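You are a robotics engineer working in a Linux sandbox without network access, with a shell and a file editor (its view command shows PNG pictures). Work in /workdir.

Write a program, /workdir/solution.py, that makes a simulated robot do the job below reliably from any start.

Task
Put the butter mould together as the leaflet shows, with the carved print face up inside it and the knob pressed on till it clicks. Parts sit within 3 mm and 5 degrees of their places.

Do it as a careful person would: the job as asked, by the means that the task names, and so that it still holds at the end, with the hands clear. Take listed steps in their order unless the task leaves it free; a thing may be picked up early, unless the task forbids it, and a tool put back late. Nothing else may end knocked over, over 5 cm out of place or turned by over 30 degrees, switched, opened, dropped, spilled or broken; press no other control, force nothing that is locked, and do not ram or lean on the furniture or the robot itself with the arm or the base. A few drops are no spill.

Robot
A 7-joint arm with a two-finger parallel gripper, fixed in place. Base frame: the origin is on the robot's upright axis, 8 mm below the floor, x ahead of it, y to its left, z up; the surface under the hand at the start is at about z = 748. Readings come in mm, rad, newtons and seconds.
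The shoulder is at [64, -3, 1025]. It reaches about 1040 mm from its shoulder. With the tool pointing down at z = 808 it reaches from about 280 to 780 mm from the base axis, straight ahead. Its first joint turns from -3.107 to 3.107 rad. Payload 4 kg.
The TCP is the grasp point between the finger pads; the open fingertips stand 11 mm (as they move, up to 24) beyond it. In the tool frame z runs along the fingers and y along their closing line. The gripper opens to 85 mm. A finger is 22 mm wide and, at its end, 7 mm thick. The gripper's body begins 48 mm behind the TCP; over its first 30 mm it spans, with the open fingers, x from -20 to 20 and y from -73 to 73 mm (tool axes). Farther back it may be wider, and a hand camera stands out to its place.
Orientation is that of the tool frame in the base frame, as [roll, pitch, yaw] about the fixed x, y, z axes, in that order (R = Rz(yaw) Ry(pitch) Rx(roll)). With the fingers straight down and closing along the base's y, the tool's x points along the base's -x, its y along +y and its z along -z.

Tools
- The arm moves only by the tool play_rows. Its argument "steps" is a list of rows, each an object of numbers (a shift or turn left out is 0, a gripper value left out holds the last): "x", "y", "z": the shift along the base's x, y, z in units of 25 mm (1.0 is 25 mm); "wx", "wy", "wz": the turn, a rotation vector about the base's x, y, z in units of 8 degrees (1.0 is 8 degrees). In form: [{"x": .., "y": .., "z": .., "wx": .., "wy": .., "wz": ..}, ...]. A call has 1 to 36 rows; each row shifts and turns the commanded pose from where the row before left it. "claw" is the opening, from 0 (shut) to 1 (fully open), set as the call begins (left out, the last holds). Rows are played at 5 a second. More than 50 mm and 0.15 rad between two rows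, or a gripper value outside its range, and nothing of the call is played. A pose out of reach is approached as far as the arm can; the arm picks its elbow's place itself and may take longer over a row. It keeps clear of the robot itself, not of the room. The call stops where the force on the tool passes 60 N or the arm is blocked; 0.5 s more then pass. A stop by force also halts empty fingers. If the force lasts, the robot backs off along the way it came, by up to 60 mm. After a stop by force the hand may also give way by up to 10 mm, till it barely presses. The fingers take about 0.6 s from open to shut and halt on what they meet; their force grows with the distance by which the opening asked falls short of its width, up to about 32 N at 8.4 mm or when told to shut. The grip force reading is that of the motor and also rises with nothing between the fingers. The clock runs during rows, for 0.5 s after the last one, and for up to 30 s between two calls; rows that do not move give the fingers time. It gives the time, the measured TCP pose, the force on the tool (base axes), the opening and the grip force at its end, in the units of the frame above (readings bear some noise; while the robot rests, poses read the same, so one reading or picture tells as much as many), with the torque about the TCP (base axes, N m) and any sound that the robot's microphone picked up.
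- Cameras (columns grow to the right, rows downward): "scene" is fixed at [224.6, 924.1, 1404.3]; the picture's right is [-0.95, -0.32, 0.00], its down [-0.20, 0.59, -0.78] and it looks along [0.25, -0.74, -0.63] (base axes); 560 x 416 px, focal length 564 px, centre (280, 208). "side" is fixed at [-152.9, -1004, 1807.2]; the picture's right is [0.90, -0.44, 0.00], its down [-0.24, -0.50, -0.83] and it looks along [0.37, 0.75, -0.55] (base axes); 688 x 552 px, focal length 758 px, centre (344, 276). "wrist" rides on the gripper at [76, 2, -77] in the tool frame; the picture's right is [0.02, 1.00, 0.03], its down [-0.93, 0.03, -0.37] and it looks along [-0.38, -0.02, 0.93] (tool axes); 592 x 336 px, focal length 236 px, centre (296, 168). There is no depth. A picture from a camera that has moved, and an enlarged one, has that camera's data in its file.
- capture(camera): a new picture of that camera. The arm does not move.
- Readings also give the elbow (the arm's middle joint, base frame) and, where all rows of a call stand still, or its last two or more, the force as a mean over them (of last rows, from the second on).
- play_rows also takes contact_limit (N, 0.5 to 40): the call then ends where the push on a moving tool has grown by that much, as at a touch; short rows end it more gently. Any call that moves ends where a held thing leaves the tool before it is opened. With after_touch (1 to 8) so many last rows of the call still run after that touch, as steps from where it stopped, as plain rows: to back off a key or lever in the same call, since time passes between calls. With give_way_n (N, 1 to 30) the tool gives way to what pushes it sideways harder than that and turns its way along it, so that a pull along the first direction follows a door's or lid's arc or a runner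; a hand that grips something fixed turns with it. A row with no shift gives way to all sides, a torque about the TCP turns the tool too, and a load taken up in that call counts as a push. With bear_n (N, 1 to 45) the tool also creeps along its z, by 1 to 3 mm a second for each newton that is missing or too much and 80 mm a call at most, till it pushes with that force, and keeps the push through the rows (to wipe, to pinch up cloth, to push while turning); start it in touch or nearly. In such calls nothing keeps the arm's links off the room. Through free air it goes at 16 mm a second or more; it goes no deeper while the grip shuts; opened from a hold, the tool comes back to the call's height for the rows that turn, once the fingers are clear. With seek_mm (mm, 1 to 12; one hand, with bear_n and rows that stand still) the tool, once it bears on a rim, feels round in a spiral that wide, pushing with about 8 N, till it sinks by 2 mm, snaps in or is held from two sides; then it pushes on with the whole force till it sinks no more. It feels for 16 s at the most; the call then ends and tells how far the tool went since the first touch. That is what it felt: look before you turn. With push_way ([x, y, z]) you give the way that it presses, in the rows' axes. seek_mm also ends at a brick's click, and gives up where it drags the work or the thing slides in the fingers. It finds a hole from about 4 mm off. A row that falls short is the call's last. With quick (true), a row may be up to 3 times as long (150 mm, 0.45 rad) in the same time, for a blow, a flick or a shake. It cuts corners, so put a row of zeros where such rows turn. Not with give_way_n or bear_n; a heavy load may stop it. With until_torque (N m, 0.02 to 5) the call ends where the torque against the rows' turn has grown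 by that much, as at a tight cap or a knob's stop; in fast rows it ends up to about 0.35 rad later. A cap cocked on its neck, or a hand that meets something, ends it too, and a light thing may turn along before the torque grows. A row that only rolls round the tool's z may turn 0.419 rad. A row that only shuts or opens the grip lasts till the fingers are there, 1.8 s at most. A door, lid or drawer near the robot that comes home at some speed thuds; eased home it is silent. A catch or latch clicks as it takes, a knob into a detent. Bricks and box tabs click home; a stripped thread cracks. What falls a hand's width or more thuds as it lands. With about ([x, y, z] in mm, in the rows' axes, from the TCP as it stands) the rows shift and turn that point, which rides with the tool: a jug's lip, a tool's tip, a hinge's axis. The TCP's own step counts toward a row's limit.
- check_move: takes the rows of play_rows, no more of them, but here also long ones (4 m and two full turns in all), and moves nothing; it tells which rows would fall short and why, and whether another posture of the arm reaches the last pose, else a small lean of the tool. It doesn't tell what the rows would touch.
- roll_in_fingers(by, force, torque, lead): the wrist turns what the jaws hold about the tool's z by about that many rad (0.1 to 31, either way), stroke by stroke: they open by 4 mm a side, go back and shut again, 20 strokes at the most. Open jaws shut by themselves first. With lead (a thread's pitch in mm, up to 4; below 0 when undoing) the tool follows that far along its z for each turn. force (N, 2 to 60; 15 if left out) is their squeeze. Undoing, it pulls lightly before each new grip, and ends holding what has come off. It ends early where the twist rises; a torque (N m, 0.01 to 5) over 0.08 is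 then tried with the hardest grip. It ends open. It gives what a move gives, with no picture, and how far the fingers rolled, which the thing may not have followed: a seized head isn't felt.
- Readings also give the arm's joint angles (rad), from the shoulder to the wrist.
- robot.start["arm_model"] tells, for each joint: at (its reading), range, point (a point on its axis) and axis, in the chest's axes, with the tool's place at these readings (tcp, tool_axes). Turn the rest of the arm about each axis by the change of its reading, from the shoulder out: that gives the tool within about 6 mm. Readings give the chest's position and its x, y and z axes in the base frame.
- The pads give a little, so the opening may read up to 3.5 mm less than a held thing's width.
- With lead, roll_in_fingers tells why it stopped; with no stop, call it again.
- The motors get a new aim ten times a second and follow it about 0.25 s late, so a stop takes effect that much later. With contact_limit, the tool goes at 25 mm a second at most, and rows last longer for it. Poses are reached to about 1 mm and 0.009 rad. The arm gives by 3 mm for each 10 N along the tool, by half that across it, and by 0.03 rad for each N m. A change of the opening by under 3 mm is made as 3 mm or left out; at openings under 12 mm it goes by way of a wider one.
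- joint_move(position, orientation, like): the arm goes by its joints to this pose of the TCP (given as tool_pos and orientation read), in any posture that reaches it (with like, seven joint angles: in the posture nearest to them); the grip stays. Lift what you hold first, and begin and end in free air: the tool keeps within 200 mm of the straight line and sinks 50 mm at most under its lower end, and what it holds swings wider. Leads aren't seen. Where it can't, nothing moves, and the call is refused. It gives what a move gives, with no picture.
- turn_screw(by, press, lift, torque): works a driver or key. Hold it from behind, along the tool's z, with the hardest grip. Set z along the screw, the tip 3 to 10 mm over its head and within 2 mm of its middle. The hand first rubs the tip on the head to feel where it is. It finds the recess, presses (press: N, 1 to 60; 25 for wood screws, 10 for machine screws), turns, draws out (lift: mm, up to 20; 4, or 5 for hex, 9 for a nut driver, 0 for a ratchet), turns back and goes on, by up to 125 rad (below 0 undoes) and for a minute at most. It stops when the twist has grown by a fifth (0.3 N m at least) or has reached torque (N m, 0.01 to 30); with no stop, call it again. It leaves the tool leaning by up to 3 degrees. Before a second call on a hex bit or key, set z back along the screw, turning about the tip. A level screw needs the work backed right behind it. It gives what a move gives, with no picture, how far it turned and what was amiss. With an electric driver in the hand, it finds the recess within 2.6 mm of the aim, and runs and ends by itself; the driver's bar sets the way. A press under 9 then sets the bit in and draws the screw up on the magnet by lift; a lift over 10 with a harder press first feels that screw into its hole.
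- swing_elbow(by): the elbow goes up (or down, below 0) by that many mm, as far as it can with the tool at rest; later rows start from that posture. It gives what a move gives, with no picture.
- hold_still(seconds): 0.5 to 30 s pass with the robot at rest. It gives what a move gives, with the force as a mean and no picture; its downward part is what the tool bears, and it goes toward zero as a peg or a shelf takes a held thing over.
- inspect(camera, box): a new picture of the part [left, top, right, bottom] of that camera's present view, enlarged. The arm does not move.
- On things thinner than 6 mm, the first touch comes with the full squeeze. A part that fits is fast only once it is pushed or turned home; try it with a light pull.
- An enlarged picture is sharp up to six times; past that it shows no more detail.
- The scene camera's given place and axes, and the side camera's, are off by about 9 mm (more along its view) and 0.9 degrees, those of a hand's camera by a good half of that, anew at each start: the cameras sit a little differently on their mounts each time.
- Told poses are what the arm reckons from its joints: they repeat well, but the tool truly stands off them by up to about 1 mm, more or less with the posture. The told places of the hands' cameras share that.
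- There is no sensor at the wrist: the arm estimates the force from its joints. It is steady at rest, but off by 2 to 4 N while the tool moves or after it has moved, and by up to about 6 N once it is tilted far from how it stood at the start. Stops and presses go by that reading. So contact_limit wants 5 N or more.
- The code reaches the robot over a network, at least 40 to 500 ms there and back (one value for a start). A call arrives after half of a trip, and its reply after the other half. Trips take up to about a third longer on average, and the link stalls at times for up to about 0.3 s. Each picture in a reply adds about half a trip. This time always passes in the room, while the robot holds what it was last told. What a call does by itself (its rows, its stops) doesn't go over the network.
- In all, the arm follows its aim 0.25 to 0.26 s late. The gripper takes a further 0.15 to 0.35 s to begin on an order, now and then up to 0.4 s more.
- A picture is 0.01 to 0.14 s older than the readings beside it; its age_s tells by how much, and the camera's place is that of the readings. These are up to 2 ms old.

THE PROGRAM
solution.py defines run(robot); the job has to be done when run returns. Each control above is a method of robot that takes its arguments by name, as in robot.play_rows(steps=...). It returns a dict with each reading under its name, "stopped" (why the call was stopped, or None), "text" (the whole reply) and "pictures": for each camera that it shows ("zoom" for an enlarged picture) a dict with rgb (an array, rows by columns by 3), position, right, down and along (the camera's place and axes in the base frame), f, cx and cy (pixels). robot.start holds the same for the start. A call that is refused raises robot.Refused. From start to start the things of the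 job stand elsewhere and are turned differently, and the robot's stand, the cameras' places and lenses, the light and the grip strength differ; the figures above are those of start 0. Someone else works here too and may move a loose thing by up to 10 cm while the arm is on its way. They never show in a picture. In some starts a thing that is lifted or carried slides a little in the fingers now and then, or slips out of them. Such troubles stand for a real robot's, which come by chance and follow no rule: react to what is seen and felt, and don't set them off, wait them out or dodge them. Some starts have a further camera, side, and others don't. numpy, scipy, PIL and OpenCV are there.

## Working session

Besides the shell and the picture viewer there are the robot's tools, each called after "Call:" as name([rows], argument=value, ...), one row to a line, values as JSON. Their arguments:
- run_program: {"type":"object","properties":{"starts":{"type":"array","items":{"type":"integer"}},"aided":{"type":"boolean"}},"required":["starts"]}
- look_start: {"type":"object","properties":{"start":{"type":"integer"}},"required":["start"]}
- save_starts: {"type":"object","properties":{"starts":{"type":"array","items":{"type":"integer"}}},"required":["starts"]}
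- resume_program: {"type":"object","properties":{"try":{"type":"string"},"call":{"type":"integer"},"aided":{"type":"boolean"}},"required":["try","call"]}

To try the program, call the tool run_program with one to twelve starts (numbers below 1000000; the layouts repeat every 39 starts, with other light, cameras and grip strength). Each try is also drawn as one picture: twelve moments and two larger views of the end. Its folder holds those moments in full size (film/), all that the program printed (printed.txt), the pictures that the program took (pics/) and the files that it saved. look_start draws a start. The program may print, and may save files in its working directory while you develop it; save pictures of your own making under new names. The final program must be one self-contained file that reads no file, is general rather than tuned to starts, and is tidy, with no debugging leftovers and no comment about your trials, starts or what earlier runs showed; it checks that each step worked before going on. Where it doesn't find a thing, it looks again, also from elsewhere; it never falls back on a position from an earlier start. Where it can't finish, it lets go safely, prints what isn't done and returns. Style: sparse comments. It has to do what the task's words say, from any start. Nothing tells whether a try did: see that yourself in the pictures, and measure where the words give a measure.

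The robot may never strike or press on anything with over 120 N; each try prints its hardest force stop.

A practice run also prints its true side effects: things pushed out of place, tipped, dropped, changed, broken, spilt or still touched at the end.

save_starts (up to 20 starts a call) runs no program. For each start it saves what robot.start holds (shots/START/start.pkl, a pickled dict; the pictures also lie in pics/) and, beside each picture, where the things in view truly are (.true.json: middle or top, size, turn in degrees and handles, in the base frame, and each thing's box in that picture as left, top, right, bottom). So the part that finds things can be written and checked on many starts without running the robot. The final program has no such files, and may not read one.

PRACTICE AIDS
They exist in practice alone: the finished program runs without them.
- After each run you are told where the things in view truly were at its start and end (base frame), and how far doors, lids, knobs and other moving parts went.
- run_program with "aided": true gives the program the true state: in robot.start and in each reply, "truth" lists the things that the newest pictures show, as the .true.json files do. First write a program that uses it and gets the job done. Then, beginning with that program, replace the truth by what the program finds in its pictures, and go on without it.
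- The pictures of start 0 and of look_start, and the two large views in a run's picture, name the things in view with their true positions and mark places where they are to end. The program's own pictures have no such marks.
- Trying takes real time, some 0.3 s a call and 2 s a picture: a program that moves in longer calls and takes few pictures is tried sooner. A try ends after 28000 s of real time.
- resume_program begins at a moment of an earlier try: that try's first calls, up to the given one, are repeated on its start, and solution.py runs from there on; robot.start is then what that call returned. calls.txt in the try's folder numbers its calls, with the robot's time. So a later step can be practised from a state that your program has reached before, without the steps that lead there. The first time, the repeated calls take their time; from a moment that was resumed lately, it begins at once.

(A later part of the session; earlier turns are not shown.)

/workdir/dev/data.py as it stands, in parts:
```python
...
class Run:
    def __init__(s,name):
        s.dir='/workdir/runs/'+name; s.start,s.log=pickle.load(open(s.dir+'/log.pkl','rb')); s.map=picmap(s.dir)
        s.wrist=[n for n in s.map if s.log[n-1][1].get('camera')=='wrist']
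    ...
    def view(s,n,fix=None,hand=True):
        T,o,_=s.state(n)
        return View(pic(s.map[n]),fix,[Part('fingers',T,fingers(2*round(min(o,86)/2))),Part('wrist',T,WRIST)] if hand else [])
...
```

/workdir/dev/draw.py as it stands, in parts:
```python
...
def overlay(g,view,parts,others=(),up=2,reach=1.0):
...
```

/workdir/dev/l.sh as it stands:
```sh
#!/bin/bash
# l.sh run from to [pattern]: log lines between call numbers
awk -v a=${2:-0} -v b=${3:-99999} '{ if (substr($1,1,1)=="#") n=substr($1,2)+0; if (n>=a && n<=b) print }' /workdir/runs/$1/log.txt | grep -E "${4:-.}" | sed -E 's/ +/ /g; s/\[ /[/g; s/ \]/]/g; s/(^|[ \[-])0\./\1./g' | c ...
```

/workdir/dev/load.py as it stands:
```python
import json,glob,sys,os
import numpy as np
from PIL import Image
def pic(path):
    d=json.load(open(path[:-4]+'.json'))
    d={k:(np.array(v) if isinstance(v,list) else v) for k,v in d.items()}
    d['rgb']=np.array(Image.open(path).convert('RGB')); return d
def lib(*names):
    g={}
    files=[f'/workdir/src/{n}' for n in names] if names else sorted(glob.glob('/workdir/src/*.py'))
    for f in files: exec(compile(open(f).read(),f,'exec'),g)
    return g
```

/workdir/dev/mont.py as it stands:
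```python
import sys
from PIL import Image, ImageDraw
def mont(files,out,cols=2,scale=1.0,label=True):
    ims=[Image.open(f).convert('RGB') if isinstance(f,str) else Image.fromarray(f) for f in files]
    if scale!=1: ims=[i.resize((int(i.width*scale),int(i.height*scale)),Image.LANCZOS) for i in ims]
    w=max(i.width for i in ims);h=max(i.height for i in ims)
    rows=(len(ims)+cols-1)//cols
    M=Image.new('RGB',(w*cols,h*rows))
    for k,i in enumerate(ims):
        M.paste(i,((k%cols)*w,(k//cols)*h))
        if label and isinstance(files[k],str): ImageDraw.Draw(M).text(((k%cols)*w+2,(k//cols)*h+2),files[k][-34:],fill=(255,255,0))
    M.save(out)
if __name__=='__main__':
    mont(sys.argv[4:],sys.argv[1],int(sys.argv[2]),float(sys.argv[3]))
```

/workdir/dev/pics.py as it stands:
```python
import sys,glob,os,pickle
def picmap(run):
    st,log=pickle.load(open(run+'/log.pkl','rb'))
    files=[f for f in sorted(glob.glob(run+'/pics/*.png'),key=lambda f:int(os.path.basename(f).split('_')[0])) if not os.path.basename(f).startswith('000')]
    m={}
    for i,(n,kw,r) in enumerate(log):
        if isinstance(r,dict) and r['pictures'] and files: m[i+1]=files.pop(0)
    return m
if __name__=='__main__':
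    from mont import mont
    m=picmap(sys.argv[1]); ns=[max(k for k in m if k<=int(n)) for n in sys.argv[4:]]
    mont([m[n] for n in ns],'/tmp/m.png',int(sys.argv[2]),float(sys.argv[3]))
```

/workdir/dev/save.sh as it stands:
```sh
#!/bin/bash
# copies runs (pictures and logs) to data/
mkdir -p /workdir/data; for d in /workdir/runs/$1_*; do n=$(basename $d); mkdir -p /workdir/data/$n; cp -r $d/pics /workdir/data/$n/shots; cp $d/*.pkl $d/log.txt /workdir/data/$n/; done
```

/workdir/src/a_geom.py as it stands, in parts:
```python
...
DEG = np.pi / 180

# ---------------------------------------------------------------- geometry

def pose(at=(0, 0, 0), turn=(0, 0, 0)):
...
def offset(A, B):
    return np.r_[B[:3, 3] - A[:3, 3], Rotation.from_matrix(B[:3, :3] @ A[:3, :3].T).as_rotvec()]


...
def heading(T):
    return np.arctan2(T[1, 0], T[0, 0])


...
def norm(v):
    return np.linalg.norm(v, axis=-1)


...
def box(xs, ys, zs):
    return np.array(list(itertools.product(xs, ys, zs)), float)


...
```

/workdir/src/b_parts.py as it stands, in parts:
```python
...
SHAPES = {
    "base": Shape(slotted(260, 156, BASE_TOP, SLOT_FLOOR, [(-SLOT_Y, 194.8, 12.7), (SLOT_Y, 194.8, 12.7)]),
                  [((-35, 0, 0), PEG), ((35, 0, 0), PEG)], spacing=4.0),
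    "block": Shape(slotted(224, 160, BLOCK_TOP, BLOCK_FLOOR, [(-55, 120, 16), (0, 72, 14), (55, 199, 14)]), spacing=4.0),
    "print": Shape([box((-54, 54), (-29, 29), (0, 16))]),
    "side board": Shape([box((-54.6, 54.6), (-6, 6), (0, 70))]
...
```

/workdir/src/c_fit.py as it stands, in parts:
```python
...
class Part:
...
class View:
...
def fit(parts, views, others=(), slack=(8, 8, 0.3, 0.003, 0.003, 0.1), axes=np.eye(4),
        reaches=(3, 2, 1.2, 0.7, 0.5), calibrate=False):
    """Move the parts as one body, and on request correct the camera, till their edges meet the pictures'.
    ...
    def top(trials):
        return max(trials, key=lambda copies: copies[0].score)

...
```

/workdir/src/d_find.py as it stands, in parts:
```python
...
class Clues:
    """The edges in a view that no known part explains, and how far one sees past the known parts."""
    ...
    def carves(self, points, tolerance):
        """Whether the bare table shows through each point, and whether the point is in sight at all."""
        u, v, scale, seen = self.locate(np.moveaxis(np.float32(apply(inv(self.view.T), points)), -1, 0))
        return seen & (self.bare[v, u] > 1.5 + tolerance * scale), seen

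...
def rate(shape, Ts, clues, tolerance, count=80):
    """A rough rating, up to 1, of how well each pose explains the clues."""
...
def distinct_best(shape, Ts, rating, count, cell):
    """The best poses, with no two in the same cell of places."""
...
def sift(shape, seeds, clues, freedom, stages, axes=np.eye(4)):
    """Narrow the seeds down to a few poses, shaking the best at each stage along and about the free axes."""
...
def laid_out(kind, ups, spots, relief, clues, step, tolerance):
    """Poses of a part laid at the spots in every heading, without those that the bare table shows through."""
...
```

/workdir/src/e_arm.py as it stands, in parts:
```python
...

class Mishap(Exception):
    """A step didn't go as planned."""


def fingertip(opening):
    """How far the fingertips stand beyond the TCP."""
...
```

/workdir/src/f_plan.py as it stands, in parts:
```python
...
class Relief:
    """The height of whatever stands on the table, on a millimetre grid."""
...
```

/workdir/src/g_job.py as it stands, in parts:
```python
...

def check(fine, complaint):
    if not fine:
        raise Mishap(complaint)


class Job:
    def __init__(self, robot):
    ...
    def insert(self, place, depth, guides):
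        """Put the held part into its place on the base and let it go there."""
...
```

Call:
run_program(starts=[39,42,45,49,51,56,60,75], aided=true)

```text
start 39: the program ran to its end; ended at 480 s after 224 calls; force stops 0; side effects: mould yoke0 on the floor; mould yoke1 on the floor; picture: runs/017_start39/film.png
truly, at the start (base frame, mm): mould base middle [458.0, 288.0, 770.0], turned 7.0 degrees; carved print middle [686.0, 369.0, 756.0], turned 127.0 degrees; side board middle [571.0, 528.0, 792.0], turned 98.0 degrees; end board middle [517.0, 520.0, 787.0], turned -84.0 degrees; dark yoke middle [390.0, 458.0, 771.0], turned 99.0 degrees; side board middle [522.0, -85.0, 792.0], turned -87.0 degrees; end board middle [467.0, -87.0, 787.0], turned 93.0 degrees; dark yoke middle [492.0, 144.0, 771.0], turned -11.0 degrees; butter plunger middle [634.0, -4.0, 791.0], turned -96.0 degrees; plunger knob middle [708.0, 152.0, 764.0], turned 163.0 degrees
truly, at the end (base frame, mm): mould base middle [458.0, 288.0, 770.0], turned 7.0 degrees; carved print middle [458.0, 287.0, 792.0], turned -172.0 degrees; side board middle [454.0, 324.0, 809.0], turned -173.0 degrees; end board middle [398.0, 280.0, 814.0], turned -83.0 degrees; dark yoke middle [6.0, 297.0, 15.0], turned 0.0 degrees; side board middle [463.0, 252.0, 809.0], turned 7.0 degrees; end board middle [519.0, 295.0, 814.0], turned -83.0 degrees; dark yoke middle [220.0, 206.0, 15.0], turned -144.0 degrees; butter plunger middle [471.0, 273.0, 887.0], turned -4.0 degrees; plunger knob middle [708.0, 152.0, 764.0], turned 163.0 degrees; draining block middle [517.0, 520.0, 759.0], turned -82.0 degrees

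cpu 31 s

start 42: the program ran to its end; ended at 309 s after 130 calls; force stops 0; side effects: none; picture: runs/017_start42/film.png
truly, at the start (base frame, mm): mould base middle [450.0, 115.0, 760.0], turned -92.0 degrees; carved print middle [639.0, 273.0, 746.0], turned 11.0 degrees; side board middle [503.0, 437.0, 782.0], turned 106.0 degrees; end board middle [450.0, 422.0, 777.0], turned -74.0 degrees; dark yoke middle [397.0, 406.0, 771.0], turned 106.0 degrees; side board middle [586.0, -169.0, 782.0], turned -84.0 degrees; end board middle [532.0, -175.0, 777.0], turned -86.0 degrees; dark yoke middle [477.0, -181.0, 771.0], turned 96.0 degrees; butter plunger middle [727.0, -184.0, 782.0], turned -29.0 degrees; plunger knob middle [705.0, 65.0, 754.0], turned -94.0 degrees; draining block middle [532.0, -175.0, 749.0], turned -84.0 degrees
truly, at the end (base frame, mm): mould base middle [450.0, 115.0, 760.0], turned -92.0 degrees; carved print middle [450.0, 115.0, 782.0], turned 89.0 degrees; side board middle [482.0, 114.0, 808.0], turned 89.0 degrees; end board middle [447.0, 421.0, 777.0], turned -74.0 degrees; dark yoke middle [394.0, 405.0, 771.0], turned 106.0 degrees; side board middle [586.0, -169.0, 782.0], turned -84.0 degrees; end board middle [532.0, -175.0, 777.0], turned -86.0 degrees; dark yoke middle [477.0, -181.0, 771.0], turned 96.0 degrees; butter plunger middle [727.0, -184.0, 782.0], turned -29.0 degrees; plunger knob middle [705.0, 65.0, 754.0], turned -94.0 degrees; draining block middle [447.0, 421.0, 749.0], turned -74.0 degrees

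cpu 33 s

start 45: the program ran to its end; ended at 469 s after 261 calls; force stops 0; side effects: mould yoke1 on the floor; picture: runs/017_start45/film.png
truly, at the start (base frame, mm): mould base middle [489.0, 154.0, 762.0], turned -73.0 degrees; carved print middle [666.0, 325.0, 748.0], turned 117.0 degrees; side board middle [556.0, 436.0, 784.0], turned 89.0 degrees; end board middle [501.0, 437.0, 779.0], turned 89.0 degrees; dark yoke middle [366.0, 441.0, 763.0], turned 104.0 degrees; side board middle [602.0, -125.0, 784.0], turned -94.0 degrees; end board middle [547.0, -120.0, 779.0], turned 86.0 degrees; dark yoke middle [365.0, 59.0, 763.0], turned 109.0 degrees; butter plunger middle [686.0, 89.0, 783.0], turned -92.0 degrees; plunger knob middle [673.0, 198.0, 756.0], turned -132.0 degrees; draining block middle [501.0, 437.0, 751.0], turned -91.0 degrees
truly, at the end (base frame, mm): mould base middle [490.0, 154.0, 762.0], turned -73.0 degrees; carved print middle [490.0, 155.0, 784.0], turned 107.0 degrees; side board middle [524.0, 165.0, 801.0], turned 107.0 degrees; end board middle [508.0, 96.0, 806.0], turned 17.0 degrees; dark yoke middle [514.0, 77.0, 827.0], turned 17.0 degrees; side board middle [455.0, 143.0, 801.0], turned -73.0 degrees; end board middle [471.0, 213.0, 806.0], turned -163.0 degrees; dark yoke middle [263.0, 133.0, 30.0], turned -5.0 degrees; butter plunger middle [489.0, 153.0, 835.0], turned -73.0 degrees; plunger knob middle [662.0, 203.0, 756.0], turned -12.0 degrees; draining block middle [501.0, 437.0, 751.0], turned -91.0 degrees; leaflet middle [857.0, 124.0, 872.0], turned -89.0 degrees; draining block middle [547.0, -120.0, 751.0], turned -94.0 degrees

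cpu 25 s

start 49: the program ran to its end; ended at 280 s after 137 calls; force stops 0; side effects: none; picture: runs/017_start49/film.png
truly, at the start (base frame, mm): mould base middle [532.0, 295.0, 764.0], turned 3.0 degrees; carved print middle [601.0, 529.0, 750.0], turned 127.0 degrees; side board middle [493.0, 561.0, 786.0], turned 95.0 degrees; end board middle [438.0, 556.0, 781.0], turned 95.0 degrees; dark yoke middle [346.0, 320.0, 766.0], turned -68.0 degrees; side board middle [530.0, -49.0, 786.0], turned -106.0 degrees; end board middle [477.0, -33.0, 781.0], turned 74.0 degrees; dark yoke middle [399.0, 56.0, 766.0], turned 62.0 degrees; butter plunger middle [659.0, 16.0, 786.0], turned -12.0 degrees; plunger knob middle [662.0, 138.0, 758.0], turned 53.0 degrees; draining block middle [477.0, -33.0, 753.0], turned -106.0 degrees
truly, at the end (base frame, mm): mould base middle [532.0, 295.0, 764.0], turned 3.0 degrees; carved print middle [515.0, 310.0, 791.0], turned 3.0 degrees; side board middle [524.0, 416.0, 760.0], turned 7.0 degrees; end board middle [544.0, 708.0, 776.0], turned 3.0 degrees; dark yoke middle [346.0, 320.0, 766.0], turned -68.0 degrees; side board middle [533.0, 410.0, 748.0], turned -177.0 degrees; end board middle [552.0, 49.0, 770.0], turned 77.0 degrees; dark yoke middle [399.0, 56.0, 766.0], turned 62.0 degrees; butter plunger middle [659.0, 16.0, 786.0], turned -12.0 degrees; plunger knob middle [662.0, 138.0, 758.0], turned 53.0 degrees; draining block middle [477.0, -33.0, 753.0], turned -106.0 degrees

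cpu 10 s

start 51: the program ran to its end; ended at 662 s after 356 calls; force stops 0; side effects: none; picture: runs/017_start51/film.png
truly, at the start (base frame, mm): mould base middle [636.0, 147.0, 769.0], turned 2.0 degrees; carved print middle [714.0, 416.0, 755.0], turned -40.0 degrees; side board middle [609.0, 462.0, 791.0], turned 92.0 degrees; end board middle [554.0, 460.0, 786.0], turned 92.0 degrees; dark yoke middle [421.0, 445.0, 770.0], turned 44.0 degrees; side board middle [651.0, -123.0, 791.0], turned -88.0 degrees; end board middle [596.0, -125.0, 786.0], turned 92.0 degrees; dark yoke middle [478.0, -120.0, 770.0], turned 100.0 degrees; butter plunger middle [761.0, -139.0, 790.0], turned 24.0 degrees; plunger knob middle [453.0, 279.0, 763.0], turned -18.0 degrees; draining block middle [554.0, 460.0, 758.0], turned -88.0 degrees
truly, at the end (base frame, mm): mould base middle [636.0, 147.0, 769.0], turned 2.0 degrees; carved print middle [636.0, 147.0, 791.0], turned 2.0 degrees; side board middle [638.0, 109.0, 808.0], turned 2.0 degrees; end board middle [575.0, 152.0, 813.0], turned 92.0 degrees; dark yoke middle [720.0, 150.0, 825.0], turned 80.0 degrees; side board middle [647.0, -125.0, 791.0], turned -87.0 degrees; end board middle [592.0, -126.0, 786.0], turned 92.0 degrees; dark yoke middle [540.0, 20.0, 754.0], turned -171.0 degrees; butter plunger middle [639.0, 145.0, 842.0], turned 2.0 degrees; plunger knob middle [638.0, 145.0, 892.0], turned -58.0 degrees; leaflet middle [916.0, 211.0, 879.0], turned -91.0 degrees; draining block middle [592.0, -126.0, 758.0], turned -88.0 degrees; draining block middle [554.0, 460.0, 758.0], turned -88.0 degrees
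#60 122s travel FAIL [  12.4 -229.2   47.2] [-0.065  0.055 -1.539] STOP F [0.8, -0.4, -0.5] op 0.0 [('stopped in row 4', 'the held thing left the tool
#276 516s travel FAIL [-17.8 -62.3  27.4] [ 0.003  0.001 -0.727] STOP F [1.4, -0.4, 2.8] op 0.0 [('stopped in row 24', 'the held thing left the tool; 
cpu 37 s

start 56: the program ran to its end; ended at 258 s after 113 calls; force stops 0; side effects: none; picture: runs/017_start56/film.png
truly, at the start (base frame, mm): mould base middle [438.0, 158.0, 769.0], turned -73.0 degrees; carved print middle [647.0, 200.0, 755.0], turned 85.0 degrees; side board middle [452.0, 474.0, 791.0], turned 97.0 degrees; end board middle [398.0, 467.0, 786.0], turned 97.0 degrees; dark yoke middle [568.0, 338.0, 771.0], turned -88.0 degrees; side board middle [486.0, -145.0, 791.0], turned -90.0 degrees; end board middle [431.0, -145.0, 786.0], turned 90.0 degrees; dark yoke middle [308.0, -110.0, 754.0], turned 99.0 degrees; butter plunger middle [572.0, -54.0, 791.0], turned 73.0 degrees; plunger knob middle [633.0, 104.0, 763.0], turned -127.0 degrees; draining block middle [398.0, 467.0, 758.0], turned -83.0 degrees
truly, at the end (base frame, mm): mould base middle [438.0, 158.0, 769.0], turned -73.0 degrees; carved print middle [648.0, 199.0, 755.0], turned 85.0 degrees; side board middle [473.0, 169.0, 808.0], turned 107.0 degrees; end board middle [398.0, 467.0, 786.0], turned 97.0 degrees; dark yoke middle [568.0, 338.0, 771.0], turned -88.0 degrees; side board middle [486.0, -145.0, 791.0], turned -90.0 degrees; end board middle [431.0, -145.0, 786.0], turned 90.0 degrees; dark yoke middle [308.0, -110.0, 754.0], turned 99.0 degrees; butter plunger middle [572.0, -54.0, 791.0], turned 73.0 degrees; plunger knob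 middle [633.0, 104.0, 763.0], turned -127.0 degrees; draining block middle [398.0, 467.0, 758.0], turned -83.0 degrees

cpu 28 s

start 60: the program ran to its end; ended at 331 s after 159 calls; force stops 0; side effects: none; picture: runs/017_start60/film.png
truly, at the start (base frame, mm): mould base middle [591.0, 196.0, 761.0], turned 80.0 degrees; carved print middle [763.0, 114.0, 747.0], turned -115.0 degrees; side board middle [770.0, 485.0, 783.0], turned 80.0 degrees; end board middle [716.0, 494.0, 778.0], turned 80.0 degrees; dark yoke middle [533.0, 497.0, 762.0], turned 100.0 degrees; side board middle [636.0, -105.0, 783.0], turned -91.0 degrees; end board middle [581.0, -104.0, 778.0], turned 89.0 degrees; dark yoke middle [464.0, -42.0, 762.0], turned 92.0 degrees; butter plunger middle [738.0, -101.0, 782.0], turned 101.0 degrees; plunger knob middle [446.0, 199.0, 755.0], turned -9.0 degrees; draining block middle [581.0, -104.0, 750.0], turned -91.0 degrees
truly, at the end (base frame, mm): mould base middle [591.0, 196.0, 761.0], turned 80.0 degrees; carved print middle [591.0, 197.0, 783.0], turned -100.0 degrees; side board middle [716.0, 336.0, 762.0], turned 163.0 degrees; end board middle [717.0, 497.0, 778.0], turned 79.0 degrees; dark yoke middle [516.0, 151.0, 782.0], turned -47.0 degrees; side board middle [704.0, 150.0, 745.0], turned 83.0 degrees; end board middle [566.0, 26.0, 759.0], turned -104.0 degrees; dark yoke middle [464.0, -42.0, 762.0], turned 92.0 degrees; butter plunger middle [738.0, -101.0, 782.0], turned 101.0 degrees; plunger knob middle [446.0, 199.0, 755.0], turned -9.0 degrees; draining block middle [716.0, 495.0, 750.0], turned -101.0 degrees; draining block middle [581.0, -104.0, 750.0], turned -91.0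 degrees

cpu 12 s

start 75: the program ran to its end; ended at 486 s after 295 calls; force stops 0; side effects: none; picture: runs/017_start75/film.png
truly, at the start (base frame, mm): mould base middle [516.0, 18.0, 770.0], turned -75.0 degrees; carved print middle [698.0, 91.0, 756.0], turned -108.0 degrees; side board middle [558.0, 292.0, 792.0], turned 65.0 degrees; end board middle [508.0, 316.0, 787.0], turned 65.0 degrees; dark yoke middle [458.0, 339.0, 780.0], turned 65.0 degrees; side board middle [524.0, -265.0, 792.0], turned -77.0 degrees; end board middle [470.0, -277.0, 787.0], turned 103.0 degrees; dark yoke middle [359.0, -291.0, 755.0], turned 102.0 degrees; butter plunger middle [662.0, -128.0, 791.0], turned -120.0 degrees; plunger knob middle [382.0, 13.0, 764.0], turned 112.0 degrees; draining block middle [508.0, 316.0, 759.0], turned -115.0 degrees; leaflet middle [886.0, 72.0, 881.0], turned -99.0 degrees
truly, at the end (base frame, mm): mould base middle [516.0, 18.0, 770.0], turned -75.0 degrees; carved print middle [516.0, 19.0, 792.0], turned 106.0 degrees; side board middle [477.0, 15.0, 814.0], turned -75.0 degrees; end board middle [498.0, 84.0, 814.0], turned 16.0 degrees; dark yoke middle [480.0, 100.0, 861.0], turned 33.0 degrees; side board middle [551.0, 36.0, 814.0], turned 105.0 degrees; end board middle [539.0, -48.0, 850.0], turned 168.0 degrees; dark yoke middle [359.0, -291.0, 755.0], turned 102.0 degrees; butter plunger middle [512.0, 23.0, 867.0], turned 107.0 degrees; plunger knob middle [382.0, 13.0, 764.0], turned 112.0 degrees; draining block middle [508.0, 316.0, 759.0], turned -115.0 degrees

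cpu 39 s
```

```bash
cd /workdir && dev/save.sh 017 && sed -i "s#glob.glob(run+'/pics/\*.png')#glob.glob(run+'/pics/*.png')+glob.glob(run+'/shots/*.png')#" dev/pics.py && sed -i "s#s.dir='/workdir/runs/'+name;#s.dir='/workdir/data/'+name if glob.glob('/workdir/data/'+name) else '/workdir/runs/'+name; s.keep=pickle.load(open(s.dir+'/keep.pkl','rb'));#" dev/data.py && du -sh data && for s in 39 42 45 49 51 56 60 75; do echo "== $s"; W=130 dev/l.sh 017_start$s 0 9999 ' m | fell|FAIL| cal '; done
```

```text
203M	data
== 39
#25 55s cal [-1.974 .552 -8.723 .007 .003 -.] .92
#152 303s m test drop
#164 330s fell yoke [220.0, 206.0, 15.0] 90
#174 351s m test drop
#186 378s fell yoke [6.0, 297.0, 15.0] 90
#186 378s fell yoke [220.0, 206.0, 15.0] 90
#199 412s m test drop
#212 440s fell plunger [471.0, 273.0, 887.0] 0
#212 440s m there is no way to take the knob
== 42
#25 57s cal [-1.064 1.901 .269 .013 .003 -.001] .89
#64 128s m the arm was stopped
#77 159s fell side board [482.0, 114.0, 808.0] 8
#77 159s m there is no way to take the side board
#90 190s fell side board [482.0, 114.0, 808.0] 8
#90 190s m there is no way to take the end board
#103 231s m there is no way to take the end board
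#117 274s m there is no way to take the yoke
== 45
#26 55s cal [-2.46 -2.385 3.848 -.001 .012 .] .92
#204 349s m test drop
#216 370s fell yoke [263.0, 132.0, 30.0] 90
#226 395s m test drop
#238 419s fell plunger [489.0, 153.0, 835.0] 0
#248 443s m test drop
#261 468s fell knob [662.0, 203.0, 756.0] 180
== 49
#25 51s cal [-4.653 2.92 -9.828 .011 .005 -.01] .92
#37 75s m test drop
#49 98s fell print [520.0, 299.0, 794.0] 16
#59 121s m test drop
#70 142s fell side board [533.0, 410.0, 748.0] 90
#80 164s m test drop
#92 186s fell side board [524.0, 416.0, 760.0] 90
#92 186s fell side board [533.0, 410.0, 748.0] 90
#103 209s m test drop
#115 233s fell end board [544.0, 708.0, 776.0] 90
#125 253s m test drop
#137 279s fell end board [544.0, 708.0, 776.0] 90
#137 279s fell end board [552.0, 49.0, 770.0] 90
== 51
#26 58s cal [-.993 3.577 7.435 -. -.004 -.006] .92
#60 122s travel FAIL [12.4 -229.2 47.2] [-.065 .055 -1.539] STOP F [.8, -.4, -.5] op .0 [('stopped in row 4', 'the held thing left
#60 122s m the arm didn't get where it was sent
#73 147s fell side board [647.0, -125.0, 791.0] 0
#140 261s m there is no way to take the end board
#253 460s m the yoke doesn't go into its place
#265 487s fell yoke [720.0, 150.0, 825.0] 103
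#276 516s travel FAIL [-17.8 -62.3 27.4] [.003 .001 -.727] STOP F [1.4, -.4, 2.8] op .0 [('stopped in row 24', 'the held thing lef
#276 516s m the arm didn't get where it was sent
#289 544s fell yoke [720.0, 150.0, 825.0] 102
#289 544s fell yoke [540.0, 20.0, 754.0] 90
== 56
#26 53s cal [-3.889 3.653 -2.296 -.002 -.001 .] .9
#38 74s m test drop
#50 99s fell print [648.0, 199.0, 755.0] 0
#60 121s m test drop
#72 148s fell side board [473.0, 169.0, 808.0] 0
#72 148s m there is no way to take the side board
#85 176s fell side board [473.0, 169.0, 808.0] 0
#85 176s m there is no way to take the end board
#99 217s m there is no way to take the end board
== 60
#25 52s cal [1.742 1.385 -1.206 . .002 -.001] .9
#57 113s m test drop
#68 137s fell side board [704.0, 150.0, 745.0] 90
#80 169s m test drop
#92 191s fell side board [716.0, 336.0, 762.0] 58
#92 191s fell side board [704.0, 150.0, 745.0] 90
#104 221s m test drop
#116 244s fell end board [566.0, 26.0, 759.0] 95
#127 265s m test drop
#138 287s fell end board [717.0, 497.0, 778.0] 0
#138 287s fell end board [566.0, 26.0, 759.0] 95
#148 309s m test drop
#159 330s fell yoke [516.0, 151.0, 782.0] 90
== 75
#25 50s cal [-1.492 2.45 1.756 -.007 -.003 .002] .91
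#202 303s m the mould isn't where it was
#215 329s fell end board [498.0, 85.0, 814.0] 2
#215 329s fell end board [534.0, -35.0, 854.0] 44
#228 348s m the mould isn't where it was
#241 373s fell yoke [479.0, 100.0, 861.0] 87
#241 373s m there is no way to take the yoke
#255 402s fell yoke [479.0, 100.0, 861.0] 87
#268 426s m the mould isn't where it was
#282 452s fell plunger [512.0, 23.0, 867.0] 30
#282 452s m there is no way to take the knob
```

```bash
cd /workdir && W=150 dev/l.sh 017_start42 50 65; echo; W=150 dev/l.sh 017_start75 50 203 'inhand|placed|mould|rival|lower|look' | head -75
```

```text
#50 108s down [.4 -.2 -.7] [-.008 -.003 .] F [-.1, 1.7, .1] op 25.9 
#50 108s settled [.363 -.174 -.729 -.008 -.003 .] 0
#51 110s shut [.8 -.3 -.3] [.001 -.001 .002] F [2.2, .7, -.1] op 12.1 
#54 112s rival [-.451 1.414 .302 .05 .014 -.001] .3 .44
#54 112s inhand [1.477 -.46 -.283 -.002 .052 -.001] .44
#57 118s rival [-.092 .268 2.667 -.005 -. -.001] .38 .45
#57 118s inhand [-4.006 -.416 -3.361 -.002 -.074 .005] .47
#58 118s mould [.207 .192 -.062 . . .001] [.904 .882] [.026 -.069 -.061 . .001 .] [.89]
#64 128s m the arm was stopped

#50 84s placed print [.061 -.298 -.504 -. .001 .001] .93
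#52 91s rival [-1.085 .769 .317 .011 .016 -.] .82 .86
#52 91s look side board [-1.281 .183 .595 .011 .016 -.002] .86 lean .39 .36
#58 101s rival [-.642 -1.541 1.231 -.024 .011 .002] .82 .86
#58 101s inhand [-.123 .557 .106 .001 -. -.001] .82
#61 108s inhand [.257 -.096 .035 -. -.001 -.002] .81
#62 108s mould [-.151 .03 .167 -. -.001 .] [.824 .911] [-.007 .069 .056 -. . -.] [.824]
#69 116s lower [-.5 -.4 10.3] [-.002 -.002 .001] STOP F [.1, 1.1, -.2] op 12.1 
#70 117s lower [-.4 -.3 10.2] [-.002 -.002 .] STOP F [.2, 1.7, .6] op 12.1 
#73 122s lower [-.1 .9 .1] [-.001 -.003 -.002] F [1.8, -1.7, 4.1] op 12.1 
#78 127s rival [-2.348 -.5 -.004 -.007 .034 .] .81 .86
#78 127s placed side board [-.143 -2.818 .832 -.039 -.01 .] .88
#80 131s look side board [-1.674 -.546 -.332 -. -. .004] .84 lean .24 .43
#86 140s rival [-.509 1.765 1.637 .025 .006 .001] .83 .86
#86 140s inhand [-.266 -.005 .067 . . -.003] .83
#89 148s rival [.462 -1.627 .085 -.022 -.006 .003] .82 .87
#89 148s inhand [-.052 .066 .064 -. -. .] .82
#90 148s mould [.506 .987 .426 . -.001 -.001] [.841 .756 .855] [.053 .031 .023 -. -. .] [.84]
#95 155s lower [.3 .4 -.7] [-.001 . .001] F [-1.0, -.2, 4.5] op 12.1 
#100 161s placed side board [-.326 .379 -.245 -.004 .002 -.] .84
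#102 165s rival [-1.326 -1.843 -3.069 -.014 .01 -.013] .8 .89
#102 165s look end board [-1.256 -3.629 -3.057 -.014 .01 -.013] .89 lean .02 .23
#108 175s rival [.721 1.32 .046 .034 -.018 .] .75 .87
#108 175s inhand [1.545 .647 -.074 . .038 -.] .87
#111 179s rival [.556 -.182 -1.846 -.013 .046 -.001] .67 .91
#111 179s inhand [.52 -.181 1.82 .001 -.048 -.002] .91
#112 179s mould [.082 -.213 -.624 -.001 . -.] [.894 .88 .903 .759] [-.249 -.008 -.069 -. .002 -.001] [.913 .677]
#119 191s lower [-. -.4 .5] [-.002 -.002 .004] F [-1.1, -.5, 6.5] op 12.1 
#124 197s placed end board [-.039 -.169 .167 -.001 -. .] .91
#126 201s rival [-.001 -.108 -1.306 -.006 -.001 -.] .78 .91
#126 201s look end board [-.983 -.809 -1.388 -.006 -.001 .004] .91 lean .25 .24
#132 210s rival [-.124 .689 -.786 .001 . -.] .9 .92
#132 210s inhand [-.147 .906 -.081 .002 . .001] .9
#135 216s rival [.149 .026 1.962 -. .002 .001] .82 .91
#135 216s inhand [.299 -.074 -2.001 -.001 -.002 -.001] .91
#136 216s mould [-.762 .295 .035 . .001 .] [.914 .651 .885 .838 .682] [-.131 .073 .053 -. .001 -.] [.908 .806]
#138 223s lower [.4 -.1 -.1] [.004 .001 .004] F [-1.6, .4, 6.3] op 12.1 
#143 228s rival [-2.246 .134 -.153 -.011 .089 -.001] .84 .88
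#143 228s rival [-.111 -.037 -.496 .002 -.006 -.] .88 .9
#143 228s placed end board [-.566 -2.331 -.557 -.082 .013 .006] .9
#145 230s rival [.618 3.368 1.257 .053 .001 -.005] .86 .9
#145 230s look end board [1.867 4.167 2.088 .064 .002 -.002] .91 lean 4.33 .24
#147 233s rival [.854 -.495 -1.529 .002 -.068 -.007] .81 .86
#147 233s rival [-1.207 -.156 -2.055 .002 -.012 -.006] .86 .92
#147 233s look end board [-.62 -.65 -3.658 .004 -.08 .006] .92 lean 5.61 .29
#153 242s rival [-2.514 -1.003 5.089 -.015 .048 .003] .48 .68
#153 242s inhand [-2.615 2.15 -5.124 .003 -.05 .004] .68
#156 245s rival [-.808 -.16 -.014 -.002 .01 .001] .83 .86
#156 245s inhand [.059 .024 .022 . -. -.001] .83
#157 245s rival [.922 .425 -.054 . -.001 -.011] .39 .55
#157 245s mould [-1.004 2.489 -.05 . -.001 .002] [.553 .242 .306 .459 .664] [-.614 -.178 .522 .001 -.001 .009] [.262 .628]
#164 254s lower [.9 -.8 60.] [.004 -.007 -.003] STOP F [-1.1, 1.3, -1.5] op 12.1 
#165 256s lower [.3 -.4 42.3] [.005 -.008 -.001] STOP F [-.1, .5, -1.3] op 12.1 
#166 258s lower [.4 -.9 37.] [. -.009 .002] STOP F [.9, .4, .2] op 12.1 
#167 259s lower [1.2 -.3 35.9] [-.002 -.008 -.006] STOP F [-.3, .2, 1.3] op 12.1 
#168 260s lower [1.3 -.7 34.8] [.003 -.004 -.005] STOP F [1.0, .8, 1.4] op 12.1 
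#169 262s lower [1.4 -.7 34.5] [.003 -.009 -.003] STOP F [1.7, 1.9, .8] op 12.1 
#182 278s rival [.896 .403 5.805 -.002 .002 -.001] .53 .63
#182 278s rival [1.893 .527 .589 .029 -.106 .001] .65 .7
#182 278s rival [2.449 .61 1.545 .029 -.101 .] .7 .78
#182 278s inhand [7.534 .335 -7.939 -.001 .32 .004] .78
#183 278s mould [-.754 .347 .398 .001 -. .01] [.39 .207 .159 .602 .515] [.067 -.521 -.203 . -. -.001] [.179 .633]
#185 283s lower [.9 .1 52.6] [.003 -.008 .] STOP F [1.1, .1, -.3] op 12.1 
#186 284s lower [1.1 -.1 45.9] [. -.007 .003] STOP F [.4, -.2, 2.4] op 12.1 
#187 286s lower [1. .1 44.3] [. -.007 -.001] STOP F [1.0, 1.1, 1.0] op 12.1 
#188 287s lower [1.1 . 43.8] [-.001 -.01 -.001] STOP F [.9, .4, .1] op 12.1 
#201 303s inhand [.009 -.187 .011 . -. -.001] .66
#202 303s rival [2.395 -6.057 1.222 .001 .001 .001] .34 .43
#202 303s mould [.793 -4.272 1.367 .001 .001 .014] [.425 .591 .136 .406 .172] [.288 -.313 .382 . . -.001] [.172 .393]
#202 303s m the mould isn't where it was
```

```bash
cd /workdir && python3 - <<'E'
import sys; sys.path.insert(0,'dev')
from pics import picmap
from mont import mont
a=picmap('data/017_start42'); b=picmap('data/017_start75')
mont([a[53],a[54],a[56],a[57],b[134],b[142]],'/tmp/m.png',2,1.0)
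E
```

```text
(no output)
```

View /tmp/m.png

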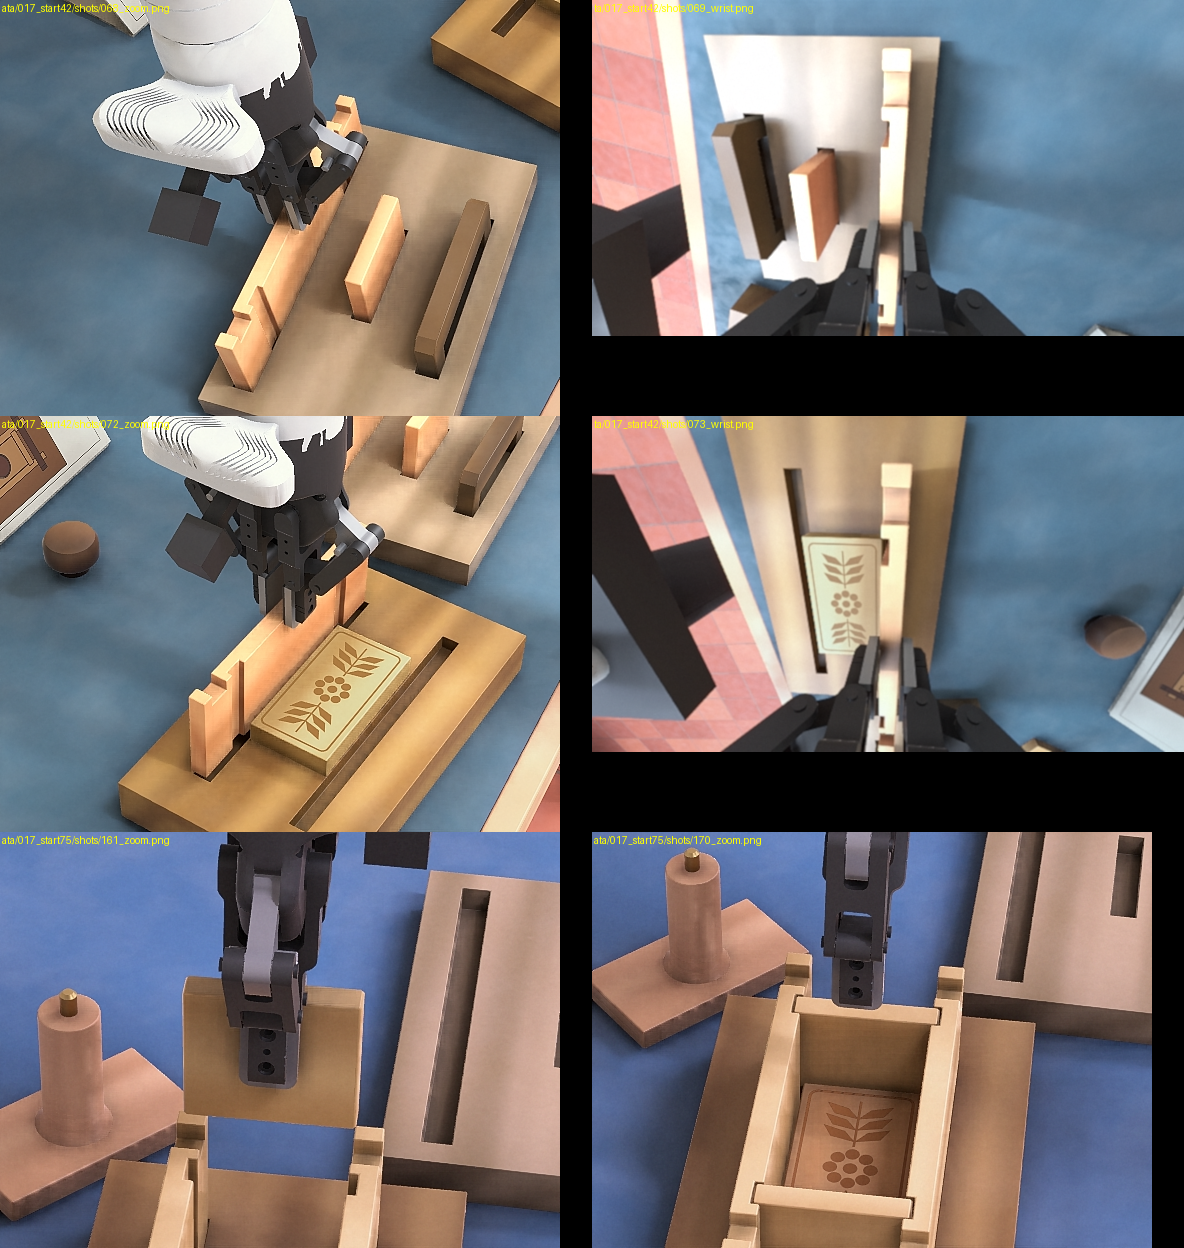

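```bash
cd /workdir && cat >> src/d_find.py <<'E'


def table_top(clues, table):
    """The outline of the table's blue top."""
    spots = box(np.arange(100, 1100, 10.0), np.arange(-800, 1000, 10.0), (table,))
    blue, seen = np.sum([clue.carves(spots, 0) for clue in clues], axis=0)
    _, patches = cv2.connectedComponents(np.uint8(2 * blue > seen).reshape(100, -1), connectivity=4)
    spots = spots[patches.ravel() == 1 + np.bincount(patches.ravel(), minlength=2)[1:].argmax()]
    check(len(spots) > 200, "the table isn't to be seen")
    return spots[ConvexHull(spots[:, :2]).vertices]


def spots_on(top, step, margin=20.0):
    spots = box(*(np.arange(lo - margin, hi + margin, step) for lo, hi in zip(top.min(0)[:2], top.max(0)[:2])), top[:1, 2])
    sides = ConvexHull(top[:, :2]).equations
    return spots[((spots[:, :2] @ sides[:, :2].T + sides[:, 2]).max(1) < margin) & (norm(spots[:, :2]) < 1050)]
E
python3 - <<'E'
p='/workdir/src/e_arm.py'; s=open(p).read()
m='''class Mishap(Exception):
    """A step didn't go as planned."""


'''
s=s.replace(m,''); open(p,'w').write(s)
p='/workdir/src/g_job.py'; s=open(p).read()
c='''def check(fine, complaint):
    if not fine:
        raise Mishap(complaint)


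'''
s=s.replace(c,''); open(p,'w').write(s)
p='/workdir/src/a_geom.py'; s=open(p).read()
s=s.replace("# ---------------------------------------------------------------- geometry\n",m+c+"# ---------------------------------------------------------------- geometry\n"); open(p,'w').write(s)
E
cat > /tmp/t2.py <<'E'
import sys; sys.path.insert(0,'/workdir/dev')
from data import *
out=[]
for s in (39,42,45,49,51,56,60,75):
    r=Run('017_start%d'%s); views=[r.view(n) for n in r.wrist[:6]]
    t=time.time(); clues=[Clues(v) for v in views]; top=table_top(clues,744); relief=Relief(744,[])
    seeds=laid_out('base',[Z],spots_on(top,12),relief,clues,12,10)
    Ts=sift(SHAPES['base'],seeds,clues,(1,1,.5,0,0,1),[(14,200,10),(10,60,20),(6,60,0)])
    Ts=distinct_best(SHAPES['base'],Ts,-np.arange(len(Ts)),3,60)
    k=[k for k in r.keep if k[1]=='survey'][0]
    print(s,len(seeds),'%.1f'%(time.time()-t),top.min(0),top.max(0))
    for T,q in zip(Ts,rate(SHAPES['base'],Ts,clues,6)):
        p=Part('base',T)
        for v in views: v.fix=np.eye(4)
        fix=fit([p],views,slack=(15,15,15,.0005,.0005,.1),calibrate=True,reaches=(12,10,8,6,4,3,2,1.2))
        print('   ',q.round(2),p.T[:3,3]-k[2][:3,3],round(p.score,2),offset(k[3],fix))
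    for v in views: v.fix=k[3]
    base=Part('base',k[2]); clues=[Clues(v,[base]) for v in views]; relief=Relief(k[2][2,3],[base])
    seeds=laid_out('leaflet',[Z],spots_on(top,14),relief,clues,14,10)
    Ts=sift(SHAPES['leaflet'],seeds,clues,(1,1,0,0,0,1),[(14,200,10),(8,60,20),(4,20,20),(3,1,0)])
    p=Part('leaflet',Ts[0]); fit([p],views,[base]); print('  leaflet',len(seeds),rate(p.shape,Ts,clues,3),p.middle,heading(p.T)/DEG,p.score,{(tuple(t['centre']),t['yaw']) for n in r.wrist[:6] for t in r.log[n-1][2]['truth'] if t['name']=='leaflet'})
    out.append(overlay(g,views[2],[p],up=1,reach=2))
mont(out[:6],'/tmp/m.png',2)
E
python3 /tmp/t2.py
```

```text
39 6473 0.8 [ 330. -460.  744.] [910. 920. 744.]
    0.86 [-0.525 -1.346 -9.02 ] 0.88 [ 1.423  0.381  9.261 -0.001 -0.     0.002]
    0.71 [-2.14  -1.973 -8.131] 0.88 [ 1.912  2.093  8.454 -0.001 -0.     0.002]
  leaflet 10490 [0.453] [380.654 372.005 915.951] 92.76892400903388 0.441642665822102 {((875.0, 177.0, 881.0), -94.0)}
42 5594 0.7 [ 290. -590.  744.] [900. 810. 744.]
    0.84 [ 1.383 -0.182  0.89 ] 0.88 [ 0.733 -1.546 -0.436 -0.001 -0.001  0.001]
    0.78 [1.627 0.166 0.814] 0.88 [ 0.411 -1.8   -0.36  -0.001 -0.001  0.001]
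    0.46 [ -0.697 -33.881   1.487] 0.47 [ 0.544 -0.845 -0.891 -0.002  0.     0.001]
  leaflet 9381 [0.31] [418.583  16.991 906.905] 176.78958279141173 0.24424028533647762 {((861.0, 142.0, 871.0), -89.0)}
45 6616 0.7 [ 330. -510.  744.] [930. 880. 744.]
    0.87 [-1.573 -0.161  4.376] 0.89 [-0.137  1.962 -4.043 -0.001  0.002 -0.002]
    0.66 [-1.38  -2.678  4.225] 0.89 [ 2.362  1.591 -4.034 -0.001  0.002 -0.002]
  leaflet 15599 [0.403] [425.185 257.265 908.583] 1.9234176672696672 0.38243785193030055 {((857.0, 124.0, 872.0), -89.0)}
49 3863 0.7 [ 260. -440.  744.] [840. 930. 744.]
    0.87 [ 0.631 -3.859 -9.586] 0.91 [ 4.301 -2.035  9.34  -0.    -0.001  0.001]
    0.54 [229.889  57.031 -10.537] 0.43 [  2.555 -16.119   1.939  -0.185   0.019   0.   ]
    0.53 [223.143 123.744 -15.184] 0.37 [  4.5   -13.266   0.296  -0.167   0.005  -0.008]
  leaflet 13217 [0.334] [555.067 380.614 911.019] 90.08317971466272 0.26354429969307913 {((840.0, 361.0, 875.0), -79.0)}
51 1215 0.7 [ 390. -520.  744.] [890. 890. 744.]
    0.77 [ 4.011 -2.649  6.541] 0.92 [ 3.243 -3.53  -6.621 -0.001 -0.004  0.002]
    0.47 [ 5.274 -0.305  2.989] 0.79 [-0.782 -4.291 -5.808 -0.001  0.003  0.004]
    0.43 [50.992  0.118  5.858] 0.47 [ 2.434 -5.004 -5.986 -0.001 -0.004  0.001]
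  leaflet 5618 [0.298] [609.785 311.487 915.002] -89.22500334877891 0.37714534938405375 {((916.0, 211.0, 879.0), -91.0)}
56 8637 0.9 [ 290. -560.  744.] [890. 860. 744.]
    0.91 [ 4.71  -4.373 -2.814] 0.87 [ 4.819 -4.229  3.025  0.001  0.     0.002]
    0.83 [ 4.794 -5.189 -3.044] 0.87 [ 5.647 -4.247  3.24   0.001  0.     0.002]
    0.69 [ 6.457 -3.885 -3.254] 0.87 [ 4.542 -6.022  3.338  0.001  0.     0.002]
  leaflet 16351 [0.424] [361.464  33.729 915.892] 11.532643220693485 0.206363704774841 {((818.0, 250.0, 880.0), -89.0)}
60 1344 0.6 [ 420. -490.  744.] [900. 900. 744.]
    0.85 [ 1.197  0.568 -0.743] 0.92 [-1.148 -1.542  0.273  0.     0.003 -0.008]
    0.61 [0.979 2.513 0.608] 0.92 [-3.112 -1.069 -0.966  0.     0.003 -0.008]
  leaflet 7585 [0.341] [419.062 -82.901 871.479] 88.5941692967943 0.5130112163736846 {((945.0, 81.0, 871.0), -82.0)}
75 2502 0.6 [ 330. -620.  744.] [870. 730. 744.]
    0.87 [ 1.771 -1.236  2.056] 0.91 [ 1.667 -1.931 -2.06  -0.001 -0.002  0.004]
  leaflet 10760 [0.456] [424.971 -92.895 916.607] 178.38706442539026 0.2800401076338186 {((886.0, 72.0, 881.0), -99.0)}
```

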